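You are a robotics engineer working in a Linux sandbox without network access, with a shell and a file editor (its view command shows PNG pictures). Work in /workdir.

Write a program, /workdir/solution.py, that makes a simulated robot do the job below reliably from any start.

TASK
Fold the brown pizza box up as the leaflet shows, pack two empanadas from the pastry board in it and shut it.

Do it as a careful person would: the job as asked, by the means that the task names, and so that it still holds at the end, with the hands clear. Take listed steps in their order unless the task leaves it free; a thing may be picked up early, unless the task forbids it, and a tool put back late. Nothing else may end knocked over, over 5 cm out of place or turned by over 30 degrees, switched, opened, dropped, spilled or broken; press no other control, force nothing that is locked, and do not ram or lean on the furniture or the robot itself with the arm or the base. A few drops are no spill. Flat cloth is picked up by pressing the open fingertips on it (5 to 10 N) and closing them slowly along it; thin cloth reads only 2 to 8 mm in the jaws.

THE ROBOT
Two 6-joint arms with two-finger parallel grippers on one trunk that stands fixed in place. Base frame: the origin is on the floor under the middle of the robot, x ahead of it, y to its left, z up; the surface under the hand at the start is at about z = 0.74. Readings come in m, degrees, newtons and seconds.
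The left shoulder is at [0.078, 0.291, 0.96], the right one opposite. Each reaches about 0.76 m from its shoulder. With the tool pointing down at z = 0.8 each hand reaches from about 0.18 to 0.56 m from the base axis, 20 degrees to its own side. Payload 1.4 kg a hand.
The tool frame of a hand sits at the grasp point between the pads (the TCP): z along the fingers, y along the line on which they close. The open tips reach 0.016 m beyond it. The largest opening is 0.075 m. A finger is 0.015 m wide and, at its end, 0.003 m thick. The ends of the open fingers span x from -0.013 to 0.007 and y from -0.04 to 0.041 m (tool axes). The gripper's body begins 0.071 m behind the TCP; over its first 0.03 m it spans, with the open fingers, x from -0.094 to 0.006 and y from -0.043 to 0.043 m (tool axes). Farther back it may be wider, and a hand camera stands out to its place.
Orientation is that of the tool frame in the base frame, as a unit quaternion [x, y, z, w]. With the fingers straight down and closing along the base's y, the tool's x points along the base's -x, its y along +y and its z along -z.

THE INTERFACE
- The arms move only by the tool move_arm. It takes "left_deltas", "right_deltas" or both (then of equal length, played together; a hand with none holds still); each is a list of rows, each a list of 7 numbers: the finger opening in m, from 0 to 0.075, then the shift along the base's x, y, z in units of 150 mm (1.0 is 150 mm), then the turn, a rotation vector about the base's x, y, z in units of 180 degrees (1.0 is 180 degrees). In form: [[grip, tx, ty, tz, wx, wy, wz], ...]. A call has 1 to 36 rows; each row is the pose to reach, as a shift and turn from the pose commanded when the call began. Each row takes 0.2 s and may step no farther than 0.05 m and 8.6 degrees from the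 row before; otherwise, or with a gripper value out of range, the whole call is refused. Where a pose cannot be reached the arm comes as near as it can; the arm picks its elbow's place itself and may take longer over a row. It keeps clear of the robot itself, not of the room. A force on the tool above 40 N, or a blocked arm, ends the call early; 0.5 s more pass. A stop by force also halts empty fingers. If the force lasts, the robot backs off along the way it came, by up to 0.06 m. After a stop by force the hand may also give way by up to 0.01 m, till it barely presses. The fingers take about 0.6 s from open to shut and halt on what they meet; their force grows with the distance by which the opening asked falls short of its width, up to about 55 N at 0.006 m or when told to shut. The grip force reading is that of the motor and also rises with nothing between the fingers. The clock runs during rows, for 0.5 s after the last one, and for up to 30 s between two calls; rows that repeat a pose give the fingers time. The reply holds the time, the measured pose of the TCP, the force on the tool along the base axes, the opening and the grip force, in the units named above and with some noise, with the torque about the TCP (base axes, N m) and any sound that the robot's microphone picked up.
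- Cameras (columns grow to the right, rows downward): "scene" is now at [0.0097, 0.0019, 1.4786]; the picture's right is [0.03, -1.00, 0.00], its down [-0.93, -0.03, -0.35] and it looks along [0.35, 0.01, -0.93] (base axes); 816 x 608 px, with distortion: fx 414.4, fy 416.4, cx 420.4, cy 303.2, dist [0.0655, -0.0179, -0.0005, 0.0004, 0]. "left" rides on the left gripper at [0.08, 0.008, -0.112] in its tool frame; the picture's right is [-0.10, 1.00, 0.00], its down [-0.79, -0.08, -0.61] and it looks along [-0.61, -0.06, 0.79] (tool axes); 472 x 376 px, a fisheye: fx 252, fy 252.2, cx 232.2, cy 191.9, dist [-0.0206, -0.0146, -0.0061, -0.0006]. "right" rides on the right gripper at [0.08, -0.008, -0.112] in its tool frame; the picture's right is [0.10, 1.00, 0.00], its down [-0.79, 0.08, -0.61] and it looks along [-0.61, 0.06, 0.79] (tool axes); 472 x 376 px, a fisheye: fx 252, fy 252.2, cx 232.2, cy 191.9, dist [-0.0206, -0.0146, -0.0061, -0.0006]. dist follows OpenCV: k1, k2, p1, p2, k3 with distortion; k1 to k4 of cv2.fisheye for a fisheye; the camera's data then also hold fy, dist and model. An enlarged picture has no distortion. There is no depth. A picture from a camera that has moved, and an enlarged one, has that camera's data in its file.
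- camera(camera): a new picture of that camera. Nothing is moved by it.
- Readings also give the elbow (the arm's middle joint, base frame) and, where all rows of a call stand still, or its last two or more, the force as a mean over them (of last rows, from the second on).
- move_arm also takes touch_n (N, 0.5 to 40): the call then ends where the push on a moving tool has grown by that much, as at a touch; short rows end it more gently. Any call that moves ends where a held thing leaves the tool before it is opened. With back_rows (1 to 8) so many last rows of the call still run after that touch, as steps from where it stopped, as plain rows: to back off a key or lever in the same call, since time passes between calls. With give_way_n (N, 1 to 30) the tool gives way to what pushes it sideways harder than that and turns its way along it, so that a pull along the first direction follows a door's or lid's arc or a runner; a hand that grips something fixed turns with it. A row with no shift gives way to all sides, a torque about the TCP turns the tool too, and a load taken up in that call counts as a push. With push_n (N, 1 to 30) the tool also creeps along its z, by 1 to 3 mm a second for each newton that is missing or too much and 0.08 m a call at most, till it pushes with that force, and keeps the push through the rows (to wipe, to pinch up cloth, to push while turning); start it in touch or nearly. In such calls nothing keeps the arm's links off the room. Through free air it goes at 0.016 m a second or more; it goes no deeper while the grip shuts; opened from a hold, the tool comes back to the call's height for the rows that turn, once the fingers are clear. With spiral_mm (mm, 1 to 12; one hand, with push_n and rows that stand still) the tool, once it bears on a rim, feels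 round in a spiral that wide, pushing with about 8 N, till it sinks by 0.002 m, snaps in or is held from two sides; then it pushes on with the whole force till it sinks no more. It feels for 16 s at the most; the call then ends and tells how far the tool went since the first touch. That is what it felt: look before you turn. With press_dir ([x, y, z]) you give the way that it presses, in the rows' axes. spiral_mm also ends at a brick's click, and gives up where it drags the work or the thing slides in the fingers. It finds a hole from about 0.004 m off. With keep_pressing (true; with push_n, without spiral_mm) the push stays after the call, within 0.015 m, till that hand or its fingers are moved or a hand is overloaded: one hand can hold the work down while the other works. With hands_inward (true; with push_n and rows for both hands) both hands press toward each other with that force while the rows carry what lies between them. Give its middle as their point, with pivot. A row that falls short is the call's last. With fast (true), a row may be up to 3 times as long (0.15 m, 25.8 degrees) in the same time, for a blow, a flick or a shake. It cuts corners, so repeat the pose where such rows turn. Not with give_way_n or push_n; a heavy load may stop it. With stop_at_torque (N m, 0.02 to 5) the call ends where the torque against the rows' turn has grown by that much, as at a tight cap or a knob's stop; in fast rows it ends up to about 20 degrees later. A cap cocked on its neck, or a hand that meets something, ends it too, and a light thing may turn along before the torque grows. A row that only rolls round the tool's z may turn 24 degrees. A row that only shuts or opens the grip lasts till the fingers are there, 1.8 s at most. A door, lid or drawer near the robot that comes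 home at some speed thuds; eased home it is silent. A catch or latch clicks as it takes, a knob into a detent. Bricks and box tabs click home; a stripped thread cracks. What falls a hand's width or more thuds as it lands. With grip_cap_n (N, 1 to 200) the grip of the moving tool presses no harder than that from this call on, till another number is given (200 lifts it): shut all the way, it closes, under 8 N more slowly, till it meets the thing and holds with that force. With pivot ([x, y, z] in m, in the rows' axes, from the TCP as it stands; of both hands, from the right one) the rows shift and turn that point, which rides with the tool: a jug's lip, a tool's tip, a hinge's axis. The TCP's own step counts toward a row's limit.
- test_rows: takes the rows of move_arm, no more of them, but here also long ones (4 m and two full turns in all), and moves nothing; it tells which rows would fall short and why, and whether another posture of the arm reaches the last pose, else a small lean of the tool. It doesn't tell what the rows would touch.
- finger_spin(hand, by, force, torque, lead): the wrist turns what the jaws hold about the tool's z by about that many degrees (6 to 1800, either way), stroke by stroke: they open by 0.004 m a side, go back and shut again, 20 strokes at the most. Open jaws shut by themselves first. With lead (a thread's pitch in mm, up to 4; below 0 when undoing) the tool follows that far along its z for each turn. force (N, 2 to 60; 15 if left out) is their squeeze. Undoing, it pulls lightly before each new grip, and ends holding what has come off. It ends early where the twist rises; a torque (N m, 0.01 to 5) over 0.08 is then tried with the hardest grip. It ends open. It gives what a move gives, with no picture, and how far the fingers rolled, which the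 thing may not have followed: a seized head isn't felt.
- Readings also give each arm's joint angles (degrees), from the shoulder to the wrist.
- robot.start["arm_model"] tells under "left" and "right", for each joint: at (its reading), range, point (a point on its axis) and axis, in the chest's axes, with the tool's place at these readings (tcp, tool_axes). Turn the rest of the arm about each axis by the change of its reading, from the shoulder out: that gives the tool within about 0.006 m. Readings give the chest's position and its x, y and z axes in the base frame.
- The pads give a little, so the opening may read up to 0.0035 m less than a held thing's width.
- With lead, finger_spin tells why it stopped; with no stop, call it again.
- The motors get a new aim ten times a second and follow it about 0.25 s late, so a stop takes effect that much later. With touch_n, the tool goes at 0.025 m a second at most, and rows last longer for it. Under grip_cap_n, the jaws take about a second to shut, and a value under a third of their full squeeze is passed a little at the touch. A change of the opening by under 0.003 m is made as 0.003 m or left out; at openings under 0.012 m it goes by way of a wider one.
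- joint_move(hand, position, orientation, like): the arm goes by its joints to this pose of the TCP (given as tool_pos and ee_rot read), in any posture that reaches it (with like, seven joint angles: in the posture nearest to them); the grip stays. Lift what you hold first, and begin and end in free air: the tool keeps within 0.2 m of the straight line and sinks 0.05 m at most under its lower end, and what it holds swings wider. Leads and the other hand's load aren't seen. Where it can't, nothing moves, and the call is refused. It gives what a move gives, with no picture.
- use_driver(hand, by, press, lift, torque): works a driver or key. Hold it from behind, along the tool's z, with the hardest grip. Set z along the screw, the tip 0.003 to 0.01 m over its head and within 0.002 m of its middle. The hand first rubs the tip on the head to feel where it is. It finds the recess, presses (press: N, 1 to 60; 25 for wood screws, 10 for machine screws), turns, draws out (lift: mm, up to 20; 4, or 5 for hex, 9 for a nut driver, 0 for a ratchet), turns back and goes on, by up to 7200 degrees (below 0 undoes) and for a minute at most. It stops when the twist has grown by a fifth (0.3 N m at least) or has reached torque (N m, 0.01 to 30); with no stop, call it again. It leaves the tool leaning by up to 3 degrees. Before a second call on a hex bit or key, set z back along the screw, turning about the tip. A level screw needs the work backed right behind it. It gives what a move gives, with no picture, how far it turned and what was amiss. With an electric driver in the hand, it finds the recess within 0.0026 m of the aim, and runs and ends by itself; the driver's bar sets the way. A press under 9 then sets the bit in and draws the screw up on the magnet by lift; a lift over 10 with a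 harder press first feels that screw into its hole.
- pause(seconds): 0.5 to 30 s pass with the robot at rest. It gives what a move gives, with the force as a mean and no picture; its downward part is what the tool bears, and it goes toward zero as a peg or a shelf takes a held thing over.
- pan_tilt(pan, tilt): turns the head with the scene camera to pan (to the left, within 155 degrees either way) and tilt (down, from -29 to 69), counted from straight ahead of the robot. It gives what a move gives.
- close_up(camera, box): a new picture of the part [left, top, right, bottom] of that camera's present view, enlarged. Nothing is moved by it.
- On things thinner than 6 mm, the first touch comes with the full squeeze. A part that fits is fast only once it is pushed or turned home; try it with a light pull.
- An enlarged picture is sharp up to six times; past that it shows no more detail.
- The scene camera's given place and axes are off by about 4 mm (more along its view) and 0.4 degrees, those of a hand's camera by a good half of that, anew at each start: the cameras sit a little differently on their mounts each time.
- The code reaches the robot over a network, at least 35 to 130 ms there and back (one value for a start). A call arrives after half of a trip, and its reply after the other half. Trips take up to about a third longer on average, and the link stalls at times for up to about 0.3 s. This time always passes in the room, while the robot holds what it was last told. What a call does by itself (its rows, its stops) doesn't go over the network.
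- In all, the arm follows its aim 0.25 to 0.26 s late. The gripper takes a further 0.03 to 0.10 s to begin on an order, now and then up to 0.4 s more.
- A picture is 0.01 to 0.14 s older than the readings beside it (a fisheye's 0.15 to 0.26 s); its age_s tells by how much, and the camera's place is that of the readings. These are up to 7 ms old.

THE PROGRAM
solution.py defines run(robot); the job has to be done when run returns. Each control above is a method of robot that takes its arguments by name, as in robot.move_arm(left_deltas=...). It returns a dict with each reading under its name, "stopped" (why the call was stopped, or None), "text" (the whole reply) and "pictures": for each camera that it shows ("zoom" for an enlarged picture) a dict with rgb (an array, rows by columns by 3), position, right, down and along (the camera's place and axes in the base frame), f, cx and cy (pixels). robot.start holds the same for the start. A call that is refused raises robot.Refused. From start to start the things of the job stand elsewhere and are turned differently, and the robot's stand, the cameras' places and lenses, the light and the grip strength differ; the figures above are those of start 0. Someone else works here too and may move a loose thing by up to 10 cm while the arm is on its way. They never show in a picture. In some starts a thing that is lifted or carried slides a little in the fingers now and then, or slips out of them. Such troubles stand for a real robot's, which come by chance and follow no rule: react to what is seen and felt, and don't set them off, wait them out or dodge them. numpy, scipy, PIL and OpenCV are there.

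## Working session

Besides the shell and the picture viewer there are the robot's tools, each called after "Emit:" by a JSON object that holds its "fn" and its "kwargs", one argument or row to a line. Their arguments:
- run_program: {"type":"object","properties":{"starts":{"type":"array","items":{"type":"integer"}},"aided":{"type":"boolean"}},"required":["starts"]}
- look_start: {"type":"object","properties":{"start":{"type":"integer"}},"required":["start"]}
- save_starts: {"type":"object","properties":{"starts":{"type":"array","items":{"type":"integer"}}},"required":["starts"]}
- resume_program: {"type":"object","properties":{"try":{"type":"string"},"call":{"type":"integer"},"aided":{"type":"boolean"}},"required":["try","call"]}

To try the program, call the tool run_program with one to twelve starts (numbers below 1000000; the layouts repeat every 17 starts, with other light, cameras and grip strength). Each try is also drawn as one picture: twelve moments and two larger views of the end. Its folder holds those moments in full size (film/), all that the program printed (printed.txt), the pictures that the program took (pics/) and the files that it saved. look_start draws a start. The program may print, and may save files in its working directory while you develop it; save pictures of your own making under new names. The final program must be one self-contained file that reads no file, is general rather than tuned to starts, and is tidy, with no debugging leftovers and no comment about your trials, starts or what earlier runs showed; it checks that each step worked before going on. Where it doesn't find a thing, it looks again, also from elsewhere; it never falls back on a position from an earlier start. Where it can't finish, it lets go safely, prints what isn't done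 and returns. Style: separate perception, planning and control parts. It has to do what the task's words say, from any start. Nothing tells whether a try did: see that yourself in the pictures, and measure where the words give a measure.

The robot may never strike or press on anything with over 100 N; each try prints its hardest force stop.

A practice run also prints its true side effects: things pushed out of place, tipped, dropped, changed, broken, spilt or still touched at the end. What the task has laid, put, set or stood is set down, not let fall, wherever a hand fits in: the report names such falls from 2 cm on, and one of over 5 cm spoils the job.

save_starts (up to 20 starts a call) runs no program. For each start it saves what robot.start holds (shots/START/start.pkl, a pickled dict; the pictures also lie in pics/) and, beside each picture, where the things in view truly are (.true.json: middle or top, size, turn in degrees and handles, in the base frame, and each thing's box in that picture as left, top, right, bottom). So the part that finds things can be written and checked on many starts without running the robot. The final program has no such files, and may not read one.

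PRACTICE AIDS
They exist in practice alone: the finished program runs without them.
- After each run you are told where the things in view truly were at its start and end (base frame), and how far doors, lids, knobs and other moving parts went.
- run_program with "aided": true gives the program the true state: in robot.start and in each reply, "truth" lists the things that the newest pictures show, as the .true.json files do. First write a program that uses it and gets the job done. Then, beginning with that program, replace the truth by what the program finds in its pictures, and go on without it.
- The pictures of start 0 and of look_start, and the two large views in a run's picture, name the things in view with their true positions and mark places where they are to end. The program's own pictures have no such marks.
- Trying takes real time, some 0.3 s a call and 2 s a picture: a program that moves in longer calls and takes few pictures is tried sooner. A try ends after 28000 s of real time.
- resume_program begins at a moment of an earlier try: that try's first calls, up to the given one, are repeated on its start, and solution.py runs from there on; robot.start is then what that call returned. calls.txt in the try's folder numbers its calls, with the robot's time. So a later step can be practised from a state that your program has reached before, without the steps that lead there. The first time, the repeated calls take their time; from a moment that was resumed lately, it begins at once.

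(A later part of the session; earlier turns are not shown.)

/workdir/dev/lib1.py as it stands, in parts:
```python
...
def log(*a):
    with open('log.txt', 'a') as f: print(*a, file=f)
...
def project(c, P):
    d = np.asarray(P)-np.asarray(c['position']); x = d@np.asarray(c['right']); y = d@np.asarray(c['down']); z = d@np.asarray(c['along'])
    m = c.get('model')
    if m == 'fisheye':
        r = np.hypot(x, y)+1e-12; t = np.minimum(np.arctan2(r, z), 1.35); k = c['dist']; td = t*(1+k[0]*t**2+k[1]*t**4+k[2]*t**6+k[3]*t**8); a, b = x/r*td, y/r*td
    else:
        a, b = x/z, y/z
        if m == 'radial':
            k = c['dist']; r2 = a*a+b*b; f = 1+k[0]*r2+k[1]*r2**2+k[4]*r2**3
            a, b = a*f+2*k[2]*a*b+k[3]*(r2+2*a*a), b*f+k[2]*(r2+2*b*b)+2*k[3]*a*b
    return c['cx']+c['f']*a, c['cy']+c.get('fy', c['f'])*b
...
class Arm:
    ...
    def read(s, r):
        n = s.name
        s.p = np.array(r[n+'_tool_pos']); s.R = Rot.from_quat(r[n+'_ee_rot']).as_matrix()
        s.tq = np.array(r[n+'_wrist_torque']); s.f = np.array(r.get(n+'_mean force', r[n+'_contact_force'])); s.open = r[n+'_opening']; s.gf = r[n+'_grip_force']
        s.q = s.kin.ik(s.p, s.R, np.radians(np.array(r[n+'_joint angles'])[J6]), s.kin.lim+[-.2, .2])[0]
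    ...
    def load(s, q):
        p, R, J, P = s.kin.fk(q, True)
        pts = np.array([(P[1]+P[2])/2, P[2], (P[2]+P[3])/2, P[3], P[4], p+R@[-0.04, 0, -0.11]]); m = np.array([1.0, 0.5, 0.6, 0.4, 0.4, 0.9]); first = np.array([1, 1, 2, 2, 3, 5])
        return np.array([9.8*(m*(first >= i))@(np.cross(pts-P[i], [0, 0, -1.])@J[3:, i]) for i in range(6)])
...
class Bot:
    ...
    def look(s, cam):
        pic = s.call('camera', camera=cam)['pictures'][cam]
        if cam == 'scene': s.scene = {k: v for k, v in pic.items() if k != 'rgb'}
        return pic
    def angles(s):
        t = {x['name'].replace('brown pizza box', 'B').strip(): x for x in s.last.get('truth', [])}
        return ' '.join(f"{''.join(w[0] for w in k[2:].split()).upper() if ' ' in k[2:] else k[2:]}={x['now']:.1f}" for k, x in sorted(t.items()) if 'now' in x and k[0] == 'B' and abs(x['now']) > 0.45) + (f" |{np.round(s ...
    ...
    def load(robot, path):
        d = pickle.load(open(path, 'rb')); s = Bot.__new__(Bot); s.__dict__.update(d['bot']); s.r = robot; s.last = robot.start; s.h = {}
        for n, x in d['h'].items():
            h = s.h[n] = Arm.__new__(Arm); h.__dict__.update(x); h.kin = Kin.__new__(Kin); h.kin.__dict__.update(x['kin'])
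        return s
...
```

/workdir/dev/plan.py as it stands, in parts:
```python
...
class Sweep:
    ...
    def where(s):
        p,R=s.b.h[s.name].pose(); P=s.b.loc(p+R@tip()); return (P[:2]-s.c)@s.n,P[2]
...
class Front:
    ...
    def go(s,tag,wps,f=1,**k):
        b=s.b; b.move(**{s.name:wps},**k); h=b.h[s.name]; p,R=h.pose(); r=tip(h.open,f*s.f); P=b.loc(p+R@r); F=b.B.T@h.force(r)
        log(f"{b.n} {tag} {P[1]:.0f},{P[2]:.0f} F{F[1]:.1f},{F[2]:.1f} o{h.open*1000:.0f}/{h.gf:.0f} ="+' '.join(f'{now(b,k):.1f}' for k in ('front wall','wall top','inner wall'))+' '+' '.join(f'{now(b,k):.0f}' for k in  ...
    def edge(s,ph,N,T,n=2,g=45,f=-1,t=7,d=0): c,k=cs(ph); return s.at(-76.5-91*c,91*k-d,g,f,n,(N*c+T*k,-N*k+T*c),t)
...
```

```bash
mkdir -p /workdir/src && cd /workdir/src && cat > a_base.py <<'E'
"""Folds a pizza box from its flat blank, packs two empanadas in it and shuts it.

Lengths are in millimetres, forces in newtons and angles in degrees; only the arms'
joints are in radians. Places on the box are (u, v, z): from the middle of its floor,
v toward the lid, u across, z above the table. With the lid on the robot's left, the
"far" parts are at +u and the "near" ones at -u.

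Parts: the box's shape, perception, the arms' kinematics, planning, control, the job.
"""
import copy
import itertools
from dataclasses import dataclass, field

import cv2
import numpy as np
from scipy.optimize import least_squares
from scipy.spatial import cKDTree
from scipy.spatial.transform import Rotation

X, Y, Z = np.eye(3)
DOWN = np.diag([-1.0, 1.0, -1.0])
HANDS = ("left", "right")


class Setback(Exception):
    """An attempt has to be broken off; the step can be tried again after a look."""


class GiveUp(Exception):
    """The job cannot be finished."""


def cos_sin(degrees):
    return np.cos(np.radians(degrees)), np.sin(np.radians(degrees))


def cross(a, b):
    return np.array([a[1] * b[2] - a[2] * b[1], a[2] * b[0] - a[0] * b[2], a[0] * b[1] - a[1] * b[0]])


def norm(v):
    return float(np.sqrt(np.dot(v, v)))


def from_rotvec(vector):
    return cv2.Rodrigues(np.asarray(vector, float))[0]


def to_rotvec(matrix):
    return Rotation.from_matrix(matrix).as_rotvec()


def turn(axis, degrees):
    return from_rotvec(np.asarray(axis, float) * np.radians(degrees) / max(norm(axis), 1e-12))


def wrap(degrees):
    return (degrees + 180) % 360 - 180


def other(hand):
    return HANDS[hand == "left"]


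# ---------------------------------------------------------------------------------------
# The box's shape
# ---------------------------------------------------------------------------------------

CARD = 3.0
HALF_U, HALF_V = 81.5, 76.5     # the floor, to its creases
SIDE_V = 73.5                   # the sides end here, and the ears begin
WALL = 43.1                     # a wall, from crease to crease
WALL_TOP = 6.6
LID_U, LID_LENGTH = 77.3, 142.9
SIDES = {"near": -1, "far": 1}


class Panel:
    """A convex piece of the flat blank that hangs on its parent along its first edge."""

    def __init__(self, parent, corners):
        self.parent = parent
        flat = np.array(corners, float)
        edges = np.roll(flat, -1, axis=0) - flat
        normals = edges[:, ::-1] * [1, -1] / np.linalg.norm(edges, axis=1)[:, None]
        self.normals = normals * np.sign(((flat - flat.mean(0)) * normals).sum(1))[:, None]
        self.offsets = (flat * self.normals).sum(1)
        self.corners = np.c_[flat, np.full(len(flat), CARD / 2)]
        self.hinge = self.corners[:2].mean(0)
        self.outward = np.r_[-self.normals[0], 0]
        self.length = ((self.corners - self.hinge) @ self.outward).max()


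def _panels():
    def strip(v0, half0, v1, half1):
        return [(-half0, v0), (half0, v0), (half1, v1), (-half1, v1)]

    panels = {
        "floor": Panel(None, strip(-HALF_V, HALF_U, HALF_V, HALF_U)),
        "front wall": Panel("floor", strip(-HALF_V, 83, -119.7, 83)),
        "wall top": Panel("front wall", strip(-119.7, 79, -126.3, 78.6)),
        "inner wall": Panel("wall top", strip(-126.3, 78.6, -168.6, 75.9)),
        "back wall": Panel("floor", strip(HALF_V, 82.5, 119.6, 82.5)),
        "lid": Panel("back wall", strip(119.6, LID_U, 262.5, LID_U)),
        "flap": Panel("lid", strip(262.5, 72.3, 296.3, 60.4)),
    }
    for name, sign in SIDES.items():
        for part, parent, corners in (
            ("side", "floor", [(HALF_U, -SIDE_V), (HALF_U, SIDE_V), (124.7, SIDE_V), (124.7, -SIDE_V)]),
            ("front ear", name + " side",
             [(84.3, -SIDE_V), (122.4, -SIDE_V), (122.4, -109.5), (112.6, -129.2), (84.3, -129.2)]),
            ("back ear", name + " side",
             [(84.3, SIDE_V), (122.4, SIDE_V), (122.4, 103.4), (112.6, 123.2), (84.3, 123.2)]),
            ("wing", "lid", [(LID_U, 125.5), (LID_U, 254.8), (112, 241.5), (112, 164.2), (105.5, 149.8),
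                             (98.5, 139.3), (91.3, 131.3), (84.5, 127.3)]),
        ):
            panels[f"{name} {part}"] = Panel(parent, [(sign * u, v) for u, v in corners])
    return panels


PANELS = _panels()

# One half of the flat blank's outer edge, in runs without a slit.
OUTLINE = (
    [(0, -167.6), (27.1, -167.6), (29.2, -170.6), (60.4, -170.6), (62.3, -167.6), (75.9, -167.6), (79, -119.7)],
    [(84.3, -120), (84.3, -129.2), (112.6, -129.2), (122.4, -109.5), (122.4, -73.6), (124.7, -73.6),
     (124.7, 73.6), (122.4, 73.6), (122.4, 103.4), (112.6, 123.2), (84.3, 123.2)],
    [(84.5, 127.3), (91.3, 131.3), (98.5, 139.3), (105.5, 149.8), (112, 164.2), (112, 241.5), (77.3, 254.8),
     (77.3, 262.5), (72.3, 262.5), (60.4, 296.3), (0, 296.3)],
)


class Box:
    """Where the box lies, and how far each crease is folded (0 flat, 90 square)."""

    def __init__(self, origin, yaw, angles=None):
        self.origin = np.array(origin, float)
        self.yaw = float(yaw)
        self.axes = turn(Z, yaw)
        self.angles = {**dict.fromkeys(PANELS, 0.0), **(angles or {})}
        self._frames = None

    def placed(self, x, y, yaw):
        return Box((x, y, self.origin[2]), yaw, self.angles)

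    def folded(self, angles):
        return Box(self.origin, self.yaw, {**self.angles, **angles})

    @property
    def place(self):
        return np.array([*self.origin[:2], self.yaw])

    def point(self, local):
        return self.origin + np.asarray(local, float) @ self.axes.T

    def local(self, point):
        return (np.asarray(point) - self.origin) @ self.axes

    def frames(self):
        """For each panel the rotation and shift that take it from the flat blank into the room."""
        if self._frames is None:
            self._frames = {"floor": (self.axes, self.origin)}
            for name, panel in PANELS.items():
                if panel.parent:
                    rotation, shift = self._frames[panel.parent]
                    fold = turn(cross(panel.outward, Z), self.angles[name])
                    self._frames[name] = (rotation @ fold, shift + rotation @ (panel.hinge - fold @ panel.hinge))
        return self._frames

    def corners(self):
        return {name: PANELS[name].corners @ r.T + t for name, (r, t) in self.frames().items()}

    def distance(self, points, ignore=()):
        """About how near the points come to the card."""
        nearest = np.inf
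        for name, (rotation, shift) in self.frames().items():
            if name not in ignore and len(points):
                flat = (points - shift) @ rotation
                beside = (flat[:, :2] @ PANELS[name].normals.T - PANELS[name].offsets).max(1)
                nearest = min(nearest, np.hypot(np.maximum(beside, 0), flat[:, 2] - CARD / 2).min() - CARD / 2)
        return nearest
E
cat > b_perception.py <<'E'


# ---------------------------------------------------------------------------------------
# Perception
# ---------------------------------------------------------------------------------------

class View:
    """A picture with its camera. `hidden` marks the pixels that the robot itself covers."""

    def __init__(self, picture):
        self.rgb = np.asarray(picture["rgb"])
        self.origin = 1000 * np.array(picture["position"], float)
        self.axes = Rotation.from_matrix([picture[k] for k in ("right", "down", "along")]).as_matrix()
        self.focal = np.array([picture["f"], picture.get("fy", picture["f"])], float)
        self.centre = np.array([picture["cx"], picture["cy"]], float)
        self.fisheye = picture.get("model") == "fisheye"
        self.dist = picture.get("dist")
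        self.hidden = np.zeros(self.rgb.shape[:2], np.uint8)

    def moved(self, rotation, shift):
        """The same picture with the camera's pose put through a rigid motion."""
        view = copy.copy(self)
        view.origin, view.axes = rotation @ self.origin + shift, self.axes @ rotation.T
        return view

    def project(self, points):
        seen = (np.asarray(points) - self.origin) @ self.axes.T
        xy, depth, k = seen[..., :2], seen[..., 2:], self.dist
        if self.fisheye:
            r = np.linalg.norm(xy, axis=-1, keepdims=True) + 1e-9
            t = np.minimum(np.arctan2(r, depth), 1.35)
            xy = xy / r * t * (1 + k[0] * t ** 2 + k[1] * t ** 4 + k[2] * t ** 6 + k[3] * t ** 8)
        else:
            xy = xy / np.maximum(depth, 20)
            if k is not None:
                xy = np.clip(xy, -1.3, 1.3)
                x, y, r2 = xy[..., 0], xy[..., 1], (xy ** 2).sum(-1)
                grow = 1 + k[0] * r2 + k[1] * r2 ** 2 + k[4] * r2 ** 3
                xy = np.stack([x * grow + 2 * k[2] * x * y + k[3] * (r2 + 2 * x * x),
                               y * grow + 2 * k[3] * x * y + k[2] * (r2 + 2 * y * y)], -1)
        return self.centre + self.focal * xy

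    def hide(self, solids, margin):
        """Marks what the convex hulls of these point sets cover, grown by `margin` pixels."""
        for solid in solids:
            solid = solid[(solid - self.origin) @ self.axes[2] > 20]
            if len(solid) > 2:
                hull = cv2.convexHull(np.clip(self.project(solid), -8000, 8000).astype(np.int32))
                cv2.fillConvexPoly(self.hidden, hull, 1)
                cv2.polylines(self.hidden, [hull], True, 1, 2 * margin + 1)
        if self.fisheye:
            rows, columns = np.indices(self.hidden.shape)
            self.hidden[np.hypot(columns - self.centre[0], rows - self.centre[1]) > 0.95 * self.focal[0]] = 1


def sample(image, pixels, border=None):
    mode = cv2.BORDER_REPLICATE if border is None else cv2.BORDER_CONSTANT
    return cv2.remap(image, pixels.astype(np.float32), None, cv2.INTER_LINEAR, borderMode=mode,
                     borderValue=border or 0)


def disc(radius):
    return cv2.getStructuringElement(cv2.MORPH_ELLIPSE, (2 * int(radius) + 1,) * 2)


class TopView:
    """A view cast onto a level plane: columns run along x and rows along y, `cell` mm apart."""

    def __init__(self, view, height, low, high, cell):
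        self.camera, self.height, self.low, self.cell = view.origin, height, np.array(low, float), cell
        x, y = np.meshgrid(*(np.arange(a, b, cell) for a, b in zip(low, high)))
        self.xy = np.stack([x, y], -1)
        pixels = view.project(np.dstack([x, y, np.full_like(x, height, float)]))
        self.rgb = sample(view.rgb, pixels)
        self.seen = sample(view.hidden.astype(np.float32), pixels, border=1) < 0.01

    def shadow(self, box):
        """The cells that the box covers as seen from the camera."""
        mask = np.zeros(self.seen.shape, np.uint8)
        for corners in box.corners().values():
            rays = corners - self.camera
            xy = self.camera[:2] + rays[:, :2] * ((self.height - self.camera[2]) / rays[:, 2:])
            cv2.fillConvexPoly(mask, np.round((xy - self.low) / self.cell * 8).astype(np.int32), 1, shift=3)
        return mask


def log_colours(rgb, blur=1.0):
    return np.log(cv2.GaussianBlur(rgb.astype(np.float32), (0, 0), blur) + 5).transpose(2, 0, 1)


def tan(rgb):
    """Highest for brown card, lower for grey and white things, lowest for red ones."""
    red, green, blue = log_colours(rgb)
    return (green - blue) - 0.6 * (red - green)


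def card_votes(colour, level, seen):
    """+1 where a pixel has the card's colour, -1 where it has not, 0 where nothing is seen."""
    return (np.clip((colour - 0.5 * level) / (0.25 * level), -1, 1) * seen).astype(np.float32)


def card_colour(rgb, seen, card):
    """The picture's tan, counted from that of a grey thing, and the card's own level in it."""
    colour = tan(rgb)
    level = np.median(colour[card & seen]) if (card & seen).sum() > 200 else np.percentile(colour[seen], 93)
    return colour - (level - CARD_TAN), CARD_TAN


CARD_TAN = 0.28
WORKSPACE = (100, -650), (900, 700)


def search_box(view, box, yaws):
    """The place, anywhere in the workspace, where the box's outline best matches card-coloured cells."""
    top = TopView(view, box.origin[2] + CARD, *WORKSPACE, cell=4)
    votes = card_votes(*card_colour(top.rgb, top.seen, np.zeros_like(top.seen)), top.seen)
    reach, best = 340, (-np.inf, box)
    patch = TopView(view, top.height, box.origin[:2] - reach, box.origin[:2] + reach + 1, top.cell)
    for yaw in yaws:
        inside = patch.shadow(box.placed(*box.origin[:2], yaw))
        template = 2.0 * inside - cv2.dilate(inside, disc(4))
        match = cv2.filter2D(votes, -1, template.astype(np.float32), borderType=cv2.BORDER_CONSTANT)
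        _, score, _, (column, row) = cv2.minMaxLoc(match)
        if score > best[0]:
            best = (score, box.placed(*top.xy[row, column], yaw))
    return best[1]


class BoxMatch:
    """Scores states of the box in one view by the card they cover and the cut edges they explain."""

    EDGE_WEIGHT = 1.0

    def __init__(self, view, box):
        self.view = view
        self.pixel = norm(box.origin - view.origin) / view.focal[0]
        self.line = max(1, int(round(2 / self.pixel)))
        seen = view.hidden == 0
        inside = cv2.erode((self.draw(box) > 0).astype(np.uint8), disc(4)) > 0
        self.votes = card_votes(*card_colour(view.rgb, seen, inside), seen)
        light = log_colours(view.rgb, 0.6)[1]
        slope = np.hypot(cv2.Sobel(light, -1, 1, 0), cv2.Sobel(light, -1, 0, 1)) / (8 * self.pixel)
        self.edges = (cv2.GaussianBlur(np.minimum(slope / 0.15, 1), (0, 0), 0.7 / self.pixel) - 0.3) * seen
        self.edges = self.edges.astype(np.float32)

    def draw(self, box):
        """1 where the box shows a face, 3 where it shows a free edge."""
        image = np.zeros(self.view.hidden.shape, np.uint8)
        corners, frames = box.corners(), box.frames()
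        depth = {name: norm(c.mean(0) - self.view.origin) - 1.5 * c[:, 2].mean() for name, c in corners.items()}
        for name in sorted(corners, key=depth.get, reverse=True):
            rim = corners[name]
            if self.view.fisheye:
                rim = (rim[:, None] + (np.roll(rim, -1, 0) - rim)[:, None] * np.arange(4)[:, None] / 4).reshape(-1, 3)
            across = frames[name][0][:, 2] * CARD / 2
            pixels = np.round(self.view.project([rim, rim + across, rim - across]) * 8).astype(np.int32)
            cv2.fillConvexPoly(image, cv2.convexHull(pixels[1:].reshape(-1, 2)), 1, shift=3)
            if name.split()[-1] in ("side", "ear", "wing", "flap") or name == "inner wall":
                free = np.roll(pixels[0], -(4 if self.view.fisheye else 1), 0)
                cv2.polylines(image, [free[:len(free) - 3 * self.view.fisheye]], False, 3, self.line, shift=3)
        return image

    def score(self, box):
        """In square millimetres of matching picture."""
        total, image = 0, self.draw(box)
        for values, mask in ((self.votes, image), (self.EDGE_WEIGHT * self.edges, image & 2)):
            total += cv2.mean(values, mask)[0] * cv2.countNonZero(mask)
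        return total * self.pixel ** 2

    def agreement(self, box):
        """The share of the box's seen pixels that look like card, and the share of it that is seen."""
        covered = self.votes[self.draw(box) > 0]
        seen = np.count_nonzero(covered)
        return (covered > 0).sum() / max(seen, 1), seen / max(len(covered), 1)


def fit_box(matches, box, ranges=None):
    """Adjusts the box's place, and the creases in `ranges` within their (least, most), to the views."""
    ranges = ranges or {}
    names = list(ranges)
    start = np.r_[box.place, [np.clip(box.angles[name], *ranges[name]) for name in names]]
    low, high = np.array([(-np.inf, np.inf)] * 3 + [ranges[name] for name in names], float).T
    spread = np.r_[10, 10, 5, (high - low)[3:] / 4]

    def state(x):
        return box.placed(*x[:3]).folded(dict(zip(names, x[3:])))

    def score(x):
        return sum(match.score(state(x)) for match in matches) - 5 * (((x - start) / spread) ** 2).sum()

    def climb(x, value, moves):
        for move in moves:
            for sign in (1, -1):
                while True:
                    trial = np.clip(x + sign * move, low, high)
                    gain = score(trial) - value
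                    if gain <= 0:
                        break
                    x, value = trial, value + gain
        return x, value

    units = np.diag(np.r_[1, 1, 0.4, np.full(len(names), 2.0)])
    swings = [units[2] + np.radians(0.4) * 100 * np.r_[box.axes[:2, 0], np.zeros(len(start) - 2)]]
    swings += [units[3 + i] - units[3 + names.index(PANELS[name].parent)]
               for i, name in enumerate(names) if PANELS[name].parent in names]
    moves = np.vstack([units, swings])
    x, value = start, score(start)
    for scale in (4, 2, 1, 1, 0.5, 0.25):
        x, value = climb(x, value, scale * moves)
        for i in range(3, len(x)) if scale in (4, 2) else ():
            for angle in np.arange(low[i], high[i], 5):
                trial = np.where(np.arange(len(x)) == i, angle, x)
                x, value = max((x, value), (trial, score(trial)), key=lambda pair: pair[1])
    return state(x)


def _outline_samples(step=4):
    points, normals = [], []
    for run in OUTLINE:
        for a, b in zip(np.array(run[:-1]), np.array(run[1:])):
            length = norm(b - a)
            along = (b - a) / length
            for d in np.arange(2 + step / 2, length - 2, step) if length > 7 else ():
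                for sign in (1, -1):
                    points.append([*(a + d * along) * [sign, 1], CARD])
                    normals.append([sign * along[1], -along[0], 0])
    return np.array(points), np.array(normals)


def sight_blank(view, box):
    """The rigid motion that puts the view's camera right, judged by the flat blank's outline.

    Returns its rotation and shift, and the number of outline samples that agree with it.
    """
    local, normals = _outline_samples()
    points, normals, middle = box.point(local), normals @ box.axes.T, box.point((0, 60, CARD))
    image = np.sqrt(cv2.GaussianBlur(view.rgb[..., 1].astype(np.float32), (0, 0), 0.7) + 4)
    hidden = view.hidden.astype(np.float32)

    def corrected(x):
        rotation = from_rotvec(x[3:] / 200)
        return rotation, middle + x[:3] - rotation @ middle

    def pixels(x, at=points):
        return view.moved(*corrected(x)).project(at)

    x = np.zeros(6)
    for reach in (10, 7, 4, 3, 2):
        at = pixels(x)
        along = pixels(x, points + np.cross(Z, normals)) - at
        along /= np.linalg.norm(along, axis=1)[:, None] + 1e-9
        out = along[:, ::-1] * [1, -1]
        out *= np.sign(((pixels(x, points + normals) - at) * out).sum(1))[:, None]
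        steps = np.arange(-reach - 1, reach + 1.1, 0.5)
        lines = at[:, None] + steps[:, None] * out[:, None]
        profile = sum(sample(image, lines + k * along[:, None]) for k in (-1, 0, 1)) / 3
        drop, steps = profile[:, :-4] - profile[:, 4:], steps[2:-2]
        peak = np.clip(np.argmax(drop * (1 - 0.3 * np.abs(steps) / reach), 1), 1, len(steps) - 2)
        a, b, c = (drop[np.arange(len(peak)), peak + k] for k in (-1, 0, 1))
        offset = steps[peak] + 0.5 * np.clip(0.5 * (a - c) / np.minimum(a - 2 * b + c, -1e-6), -1, 1)
        found, usable = at + offset[:, None] * out, (b > 0.8) & (sample(hidden, lines, border=1).max(1) < 0.01)

        def misfit(x):
            return np.r_[((found - pixels(x)) * out).sum(1) * usable, 0.01 * x]

        x = least_squares(misfit, x, loss="cauchy", f_scale=max(0.3, reach / 8), max_nfev=12).x
    return *corrected(x), int((usable & (np.abs(misfit(x)[:-6]) < 1)).sum())


def aim_at_blank(view, box):
    """The view turned about its camera till the blank's outline lies on an edge from light to dark."""
    local, normals = _outline_samples(8)
    inner, outer = (box.point(local + k * normals) for k in (-4, 4))
    image = np.sqrt(cv2.GaussianBlur(view.rgb[..., 1].astype(np.float32), (0, 0), 1.5) + 4)
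    slides = np.array(list(itertools.product(range(-39, 40, 3), repeat=2)))
    best = (-np.inf, view)
    for roll in range(-10, 11, 2):
        spin = turn(Z, roll)[:2, :2]
        a, b = ((view.project(p) - view.centre) @ spin.T + view.centre + slides[:, None] for p in (inner, outer))
        usable = sample(view.hidden.astype(np.float32), b, border=1) < 0.01
        scores = (np.clip(sample(image, a) - sample(image, b), -1, 2) * usable).sum(1)
        if scores.max() > best[0]:
            right, down = slides[scores.argmax()] / view.focal
            rotation = from_rotvec(np.array([down, -right, -np.radians(roll)]) @ view.axes)
            best = (scores.max(), view.moved(rotation, view.origin - rotation @ view.origin))
    return best[1]


@dataclass
class Empanada:
    middle: np.ndarray      # x, y
    yaw: float              # of its long axis


EMPANADA_HEIGHT, BOARD_HEIGHT = 30, 14


def find_empanadas(view, ground, low, high):
    """The golden half-moons in this part of the room that lie on something `ground` high."""
    top = TopView(view, ground + EMPANADA_HEIGHT / 2, low, high, cell=1.5)
    red, green, blue = log_colours(top.rgb)
    warmth = red - blue
    usual = np.median((green - blue)[top.seen]) if top.seen.any() else 0
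    golden = (warmth > 0.85 + np.clip(usual, -0.1, 0.15)) & (green - blue > 0.55) & (red > np.log(70)) & top.seen
    golden = cv2.morphologyEx(golden.astype(np.uint8), cv2.MORPH_CLOSE, disc(2))
    count, labels = cv2.connectedComponents(cv2.morphologyEx(golden, cv2.MORPH_OPEN, disc(5)))
    found = []
    for label in range(1, count):
        xy = top.xy[labels == label]
        spread, axes = np.linalg.eigh(np.cov(xy.T))
        along, across = ((xy - xy.mean(0)) @ axes[:, ::-1]).T
        if 65 < np.ptp(along) < 125 and 27 < np.ptp(across) < 62 and len(xy) * top.cell ** 2 > 1700:
            to_crimp = -np.sign((along ** 2 * across).mean())
            middle = xy.mean(0) + axes[:, 0] * (to_crimp * 3 + (across.max() + across.min()) / 2)
            found.append(Empanada(middle, np.degrees(np.arctan2(axes[1, 1], axes[0, 1])) % 180))
    return found


class Surroundings:
    """A map of how high things stand on the table, other than the box."""

    CELL = 4
    LEAN = 4.0      # a standing leaflet rises at most so many mm for each mm behind its foot

    def __init__(self, view, box, empanadas, nearest):
        top = TopView(view, box.origin[2], *WORKSPACE, self.CELL)
        self.low, self.table = top.low, box.origin[2]
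        green = log_colours(top.rgb)[1]
        card = top.shadow(box)
        around = (cv2.dilate(card, disc(10)) > cv2.dilate(card, disc(3))) & top.seen
        threshold = 0.45 * np.median(green[around]) + 0.55 * np.median(green[(card > 0) & top.seen])
        things = (green > threshold) & top.seen & (cv2.dilate(card, disc(2)) == 0) & (top.xy[..., 0] > nearest)
        things = cv2.morphologyEx(things.astype(np.uint8), cv2.MORPH_OPEN, disc(1))
        count, labels = cv2.connectedComponents(things)
        boards = {labels[tuple(self.cells(e.middle[None])[0])] for e in empanadas}
        self.heights = np.zeros(labels.shape, np.float32)
        for label in range(1, count):
            blob = labels == label
            if label in boards:
                height = blob * (BOARD_HEIGHT + EMPANADA_HEIGHT + 2.0)
            elif blob.sum() * self.CELL ** 2 > 20000:
                height = np.minimum(np.cumsum(np.maximum.accumulate(blob, 1), 1) * self.CELL * self.LEAN, 285)
            else:
                height = blob * 110.0 * (blob.sum() * self.CELL ** 2 > 400)
            self.heights = np.maximum(self.heights, height.astype(np.float32))
        self.room = cv2.distanceTransform((self.heights == 0).astype(np.uint8), cv2.DIST_L2, 5) * self.CELL
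        self.padded = {margin: cv2.dilate(self.heights, disc(margin / self.CELL)) for margin in (4, 12, 20)}

    def cells(self, points):
        index = np.round((points[:, :2] - self.low) / self.CELL).astype(int)[:, ::-1]
        size = (np.diff(WORKSPACE, axis=0)[0, ::-1] - 1) // self.CELL
        return np.clip(index, 0, size)

    def floor_room(self, points):
        """How far the points stay from any thing, seen from above."""
        return self.room[tuple(self.cells(points).T)].min()

    def margin(self, points):
        """The largest of 20, 12 and 4 mm that the points keep from all things; else 0."""
        cells, above = tuple(self.cells(points).T), points[:, 2] - self.table
        for margin in (20, 12, 4):
            heights = self.padded[margin][cells]
            if not np.any((heights > 0) & (above < heights + margin / 2)):
                return margin
        return 0
E
cd /workdir
cat > dev/t1.py <<'E'
import json,time,pickle
for f in ('a_base','b_perception'): exec(open(f'/workdir/src/{f}.py').read())
from PIL import Image
np.set_printoptions(precision=1,suppress=True,linewidth=170)
SHELF=np.array([(x,y,900.) for x in (-100,156) for y in (-430,430)])
for st in range(17):
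    s=pickle.load(open(f'shots/{st}/start.pkl','rb')); T=json.load(open(f'shots/{st}/pics/000_scene.true.json'))['things']; t=[x for x in T if x['name']=='brown pizza box'][0]
    v=View(s['pictures']['scene']); v.hide([np.array([(x,y,900.) for x in (-100,156) for y in np.linspace(-430,430,9)])],1); t0=time.time()
    b=search_box(v,Box((400,100,740),0),range(-180,180,5)); t1=time.time(); m=BoxMatch(v,b); b=fit_box([m],b); t2=time.time()
    es=find_empanadas(v,754,*WORKSPACE); tr=[x for x in T if x['name']=='empanada']
    err=[min([(round(norm(e.middle-np.array(x['centre'][:2])*1000)),round(wrap(2*(e.yaw-x['yaw']))/2)) for x in tr]) for e in es]
    print(st,b.place-np.r_[np.array(t['centre'][:2])*1000,t['yaw']],np.round(m.agreement(b),2).tolist(),f'{t1-t0:.1f} {t2-t1:.1f}',len(tr),err)
E
python3 dev/t1.py
```

```text
0 [2.2 1.2 0.4] [0.97, 0.78] 0.3 0.1 2 [(8, 1), (14, 12)]
1 [-0.2  2.8 -0.6] [0.96, 0.92] 0.3 0.1 2 [(4, -7), (7, -1)]
2 [-5.5 -5.   0.3] [1.0, 1.0] 0.3 0.1 2 []
3 [-2.3  6.9  0.8] [0.97, 1.0] 0.3 0.1 2 [(4, 0), (5, -2)]
4 [-2.4 -4.8  0. ] [0.96, 0.83] 0.3 0.1 2 [(17, -18)]
5 [-4.2  3.   0. ] [1.0, 1.0] 0.3 0.1 2 []
6 [-4.6  0.1 -0.3] [0.68, 1.0] 0.3 0.1 2 [(1, 1), (1, 2)]
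7 [-6.6  4.4 -0.8] [1.0, 1.0] 0.3 0.1 2 []
8 [-0.3  2.5  0.5] [1.0, 1.0] 0.3 0.1 2 []
9 [ 2.9 -0.9  0.4] [0.94, 1.0] 0.3 0.1 2 [(13, -4), (14, 0)]
10 [-0.5  0.5  0.3] [0.94, 0.98] 0.3 0.1 2 [(4, -6), (6, -8)]
11 [-4.4  8.2 -0.1] [0.91, 0.99] 0.3 0.1 2 [(4, 5)]
12 [-3.2  1.2  0.4] [0.96, 1.0] 0.3 0.1 2 [(4, 5), (2, 2)]
13 [-3.8  4.  -0.2] [1.0, 1.0] 0.3 0.1 2 [(5, -5)]
14 [-2.8  6.  -0.2] [1.0, 1.0] 0.3 0.1 2 []
15 [ 4.8 -1.  -0.2] [0.84, 1.0] 0.3 0.1 2 [(10, 1), (10, 0)]
16 [ 0.3 -3.7 -0.4] [0.96, 1.0] 0.3 0.1 2 []
```

```bash
cd /workdir; ls; ls src dev; wc -l src/*.py dev/*.py; cat src/a_base.py
```

```text
dev
pics
runs
shots
solution.py
src
start0
dev:
an1.py
an2.py
an3.py
an4.py
an5.py
an6.py
an7.py
cal1.py
calib.pkl
clear.py
crop.py
dry.py
e1.py
e10.py
e11.py
e12.py
e13.py
e14.py
e15.py
e16.py
e17.py
e18.py
e19.py
e2.py
e20.py
e21.py
e22.py
e23.py
e24.py
e25.py
e26.py
e27.py
e28.py
e29.py
e3.py
e30.py
e31.py
e32.py
e33.py
e34.py
e35.py
e36.py
e37.py
e38.py
e39.py
e4.py
e40.py
e41.py
e42.py
e43.py
e44.py
e45.py
e46.py
e47.py
e48.py
e49.py
e5.py
e50.py
e6.py
e7.py
e8.py
e9.py
flat.py
geom.py
kin.py
lib0.py
lib1.py
mk.sh
p2.py
p3.py
p4.py
p5.py
plan.py
prim.py
prim_pinch.py
prim_two.py
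reach1.py
rect.py
sheet.py
t1.py
top.py

src:
a_base.py
b_perception.py
   181 src/a_base.py
   365 src/b_perception.py
    37 dev/an1.py
    26 dev/an2.py
    13 dev/an3.py
    29 dev/an4.py
    30 dev/an5.py
    10 dev/an6.py
    13 dev/an7.py
    38 dev/cal1.py
    15 dev/clear.py
     8 dev/crop.py
    20 dev/dry.py
    13 dev/e1.py
    17 dev/e10.py
    32 dev/e11.py
    31 dev/e12.py
     8 dev/e13.py
     9 dev/e14.py
    14 dev/e15.py
    26 dev/e16.py
    17 dev/e17.py
    31 dev/e18.py
    11 dev/e19.py
    19 dev/e2.py
    19 dev/e20.py
     9 dev/e21.py
    12 dev/e22.py
    10 dev/e23.py
    16 dev/e24.py
    11 dev/e25.py
    11 dev/e26.py
     7 dev/e27.py
    20 dev/e28.py
    12 dev/e29.py
    15 dev/e3.py
    11 dev/e30.py
     5 dev/e31.py
     6 dev/e32.py
    14 dev/e33.py
    11 dev/e34.py
    12 dev/e35.py
     9 dev/e36.py
    20 dev/e37.py
    13 dev/e38.py
    19 dev/e39.py
    20 dev/e4.py
    10 dev/e40.py
    11 dev/e41.py
    11 dev/e42.py
    18 dev/e43.py
     9 dev/e44.py
    12 dev/e45.py
    33 dev/e46.py
    14 dev/e47.py
    15 dev/e48.py
    12 dev/e49.py
    15 dev/e5.py
     2 dev/e50.py
    16 dev/e6.py
    12 dev/e7.py
    11 dev/e8.py
    25 dev/e9.py
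    45 dev/flat.py
    20 dev/geom.py
    28 dev/kin.py
    88 dev/lib0.py
   204 dev/lib1.py
    37 dev/p2.py
    58 dev/p3.py
    41 dev/p4.py
    45 dev/p5.py
   121 dev/plan.py
    48 dev/prim.py
    60 dev/prim_pinch.py
    47 dev/prim_two.py
    31 dev/reach1.py
    23 dev/rect.py
    20 dev/sheet.py
    12 dev/t1.py
    23 dev/top.py
  2472 total
"""Folds a pizza box from its flat blank, packs two empanadas in it and shuts it.

Lengths are in millimetres, forces in newtons and angles in degrees; only the arms'
joints are in radians. Places on the box are (u, v, z): from the middle of its floor,
v toward the lid, u across, z above the table. With the lid on the robot's left, the
"far" parts are at +u and the "near" ones at -u.

Parts: the box's shape, perception, the arms' kinematics, planning, control, the job.
"""
import copy
import itertools
from dataclasses import dataclass, field

import cv2
import numpy as np
from scipy.optimize import least_squares
from scipy.spatial import cKDTree
from scipy.spatial.transform import Rotation

X, Y, Z = np.eye(3)
DOWN = np.diag([-1.0, 1.0, -1.0])
HANDS = ("left", "right")


class Setback(Exception):
    """An attempt has to be broken off; the step can be tried again after a look."""


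class GiveUp(Exception):
    """The job cannot be finished."""


def cos_sin(degrees):
    return np.cos(np.radians(degrees)), np.sin(np.radians(degrees))


def cross(a, b):
    return np.array([a[1] * b[2] - a[2] * b[1], a[2] * b[0] - a[0] * b[2], a[0] * b[1] - a[1] * b[0]])


def norm(v):
    return float(np.sqrt(np.dot(v, v)))


def from_rotvec(vector):
    return cv2.Rodrigues(np.asarray(vector, float))[0]


def to_rotvec(matrix):
    return Rotation.from_matrix(matrix).as_rotvec()


def turn(axis, degrees):
    return from_rotvec(np.asarray(axis, float) * np.radians(degrees) / max(norm(axis), 1e-12))


def wrap(degrees):
    return (degrees + 180) % 360 - 180


def other(hand):
    return HANDS[hand == "left"]


# ---------------------------------------------------------------------------------------
# The box's shape
# ---------------------------------------------------------------------------------------

CARD = 3.0
HALF_U, HALF_V = 81.5, 76.5     # the floor, to its creases
SIDE_V = 73.5                   # the sides end here, and the ears begin
WALL = 43.1                     # a wall, from crease to crease
WALL_TOP = 6.6
LID_U, LID_LENGTH = 77.3, 142.9
SIDES = {"near": -1, "far": 1}


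class Panel:
    """A convex piece of the flat blank that hangs on its parent along its first edge."""

    def __init__(self, parent, corners):
        self.parent = parent
        flat = np.array(corners, float)
        edges = np.roll(flat, -1, axis=0) - flat
        normals = edges[:, ::-1] * [1, -1] / np.linalg.norm(edges, axis=1)[:, None]
        self.normals = normals * np.sign(((flat - flat.mean(0)) * normals).sum(1))[:, None]
        self.offsets = (flat * self.normals).sum(1)
        self.corners = np.c_[flat, np.full(len(flat), CARD / 2)]
        self.hinge = self.corners[:2].mean(0)
        self.outward = np.r_[-self.normals[0], 0]
        self.length = ((self.corners - self.hinge) @ self.outward).max()


def _panels():
    def strip(v0, half0, v1, half1):
        return [(-half0, v0), (half0, v0), (half1, v1), (-half1, v1)]

    panels = {
        "floor": Panel(None, strip(-HALF_V, HALF_U, HALF_V, HALF_U)),
        "front wall": Panel("floor", strip(-HALF_V, 83, -119.7, 83)),
        "wall top": Panel("front wall", strip(-119.7, 79, -126.3, 78.6)),
        "inner wall": Panel("wall top", strip(-126.3, 78.6, -168.6, 75.9)),
        "back wall": Panel("floor", strip(HALF_V, 82.5, 119.6, 82.5)),
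        "lid": Panel("back wall", strip(119.6, LID_U, 262.5, LID_U)),
        "flap": Panel("lid", strip(262.5, 72.3, 296.3, 60.4)),
    }
    for name, sign in SIDES.items():
        for part, parent, corners in (
            ("side", "floor", [(HALF_U, -SIDE_V), (HALF_U, SIDE_V), (124.7, SIDE_V), (124.7, -SIDE_V)]),
            ("front ear", name + " side",
             [(84.3, -SIDE_V), (122.4, -SIDE_V), (122.4, -109.5), (112.6, -129.2), (84.3, -129.2)]),
            ("back ear", name + " side",
             [(84.3, SIDE_V), (122.4, SIDE_V), (122.4, 103.4), (112.6, 123.2), (84.3, 123.2)]),
            ("wing", "lid", [(LID_U, 125.5), (LID_U, 254.8), (112, 241.5), (112, 164.2), (105.5, 149.8),
                             (98.5, 139.3), (91.3, 131.3), (84.5, 127.3)]),
        ):
            panels[f"{name} {part}"] = Panel(parent, [(sign * u, v) for u, v in corners])
    return panels


PANELS = _panels()

# One half of the flat blank's outer edge, in runs without a slit.
OUTLINE = (
    [(0, -167.6), (27.1, -167.6), (29.2, -170.6), (60.4, -170.6), (62.3, -167.6), (75.9, -167.6), (79, -119.7)],
    [(84.3, -120), (84.3, -129.2), (112.6, -129.2), (122.4, -109.5), (122.4, -73.6), (124.7, -73.6),
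     (124.7, 73.6), (122.4, 73.6), (122.4, 103.4), (112.6, 123.2), (84.3, 123.2)],
    [(84.5, 127.3), (91.3, 131.3), (98.5, 139.3), (105.5, 149.8), (112, 164.2), (112, 241.5), (77.3, 254.8),
     (77.3, 262.5), (72.3, 262.5), (60.4, 296.3), (0, 296.3)],
)


class Box:
    """Where the box lies, and how far each crease is folded (0 flat, 90 square)."""

    def __init__(self, origin, yaw, angles=None):
        self.origin = np.array(origin, float)
        self.yaw = float(yaw)
        self.axes = turn(Z, yaw)
        self.angles = {**dict.fromkeys(PANELS, 0.0), **(angles or {})}
        self._frames = None

    def placed(self, x, y, yaw):
        return Box((x, y, self.origin[2]), yaw, self.angles)

    def folded(self, angles):
        return Box(self.origin, self.yaw, {**self.angles, **angles})

    @property
    def place(self):
        return np.array([*self.origin[:2], self.yaw])

    def point(self, local):
        return self.origin + np.asarray(local, float) @ self.axes.T

    def local(self, point):
        return (np.asarray(point) - self.origin) @ self.axes

    def frames(self):
        """For each panel the rotation and shift that take it from the flat blank into the room."""
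        if self._frames is None:
            self._frames = {"floor": (self.axes, self.origin)}
            for name, panel in PANELS.items():
                if panel.parent:
                    rotation, shift = self._frames[panel.parent]
                    fold = turn(cross(panel.outward, Z), self.angles[name])
                    self._frames[name] = (rotation @ fold, shift + rotation @ (panel.hinge - fold @ panel.hinge))
        return self._frames

    def corners(self):
        return {name: PANELS[name].corners @ r.T + t for name, (r, t) in self.frames().items()}

    def distance(self, points, ignore=()):
        """About how near the points come to the card."""
        nearest = np.inf
        for name, (rotation, shift) in self.frames().items():
            if name not in ignore and len(points):
                flat = (points - shift) @ rotation
                beside = (flat[:, :2] @ PANELS[name].normals.T - PANELS[name].offsets).max(1)
                nearest = min(nearest, np.hypot(np.maximum(beside, 0), flat[:, 2] - CARD / 2).min() - CARD / 2)
        return nearest
```

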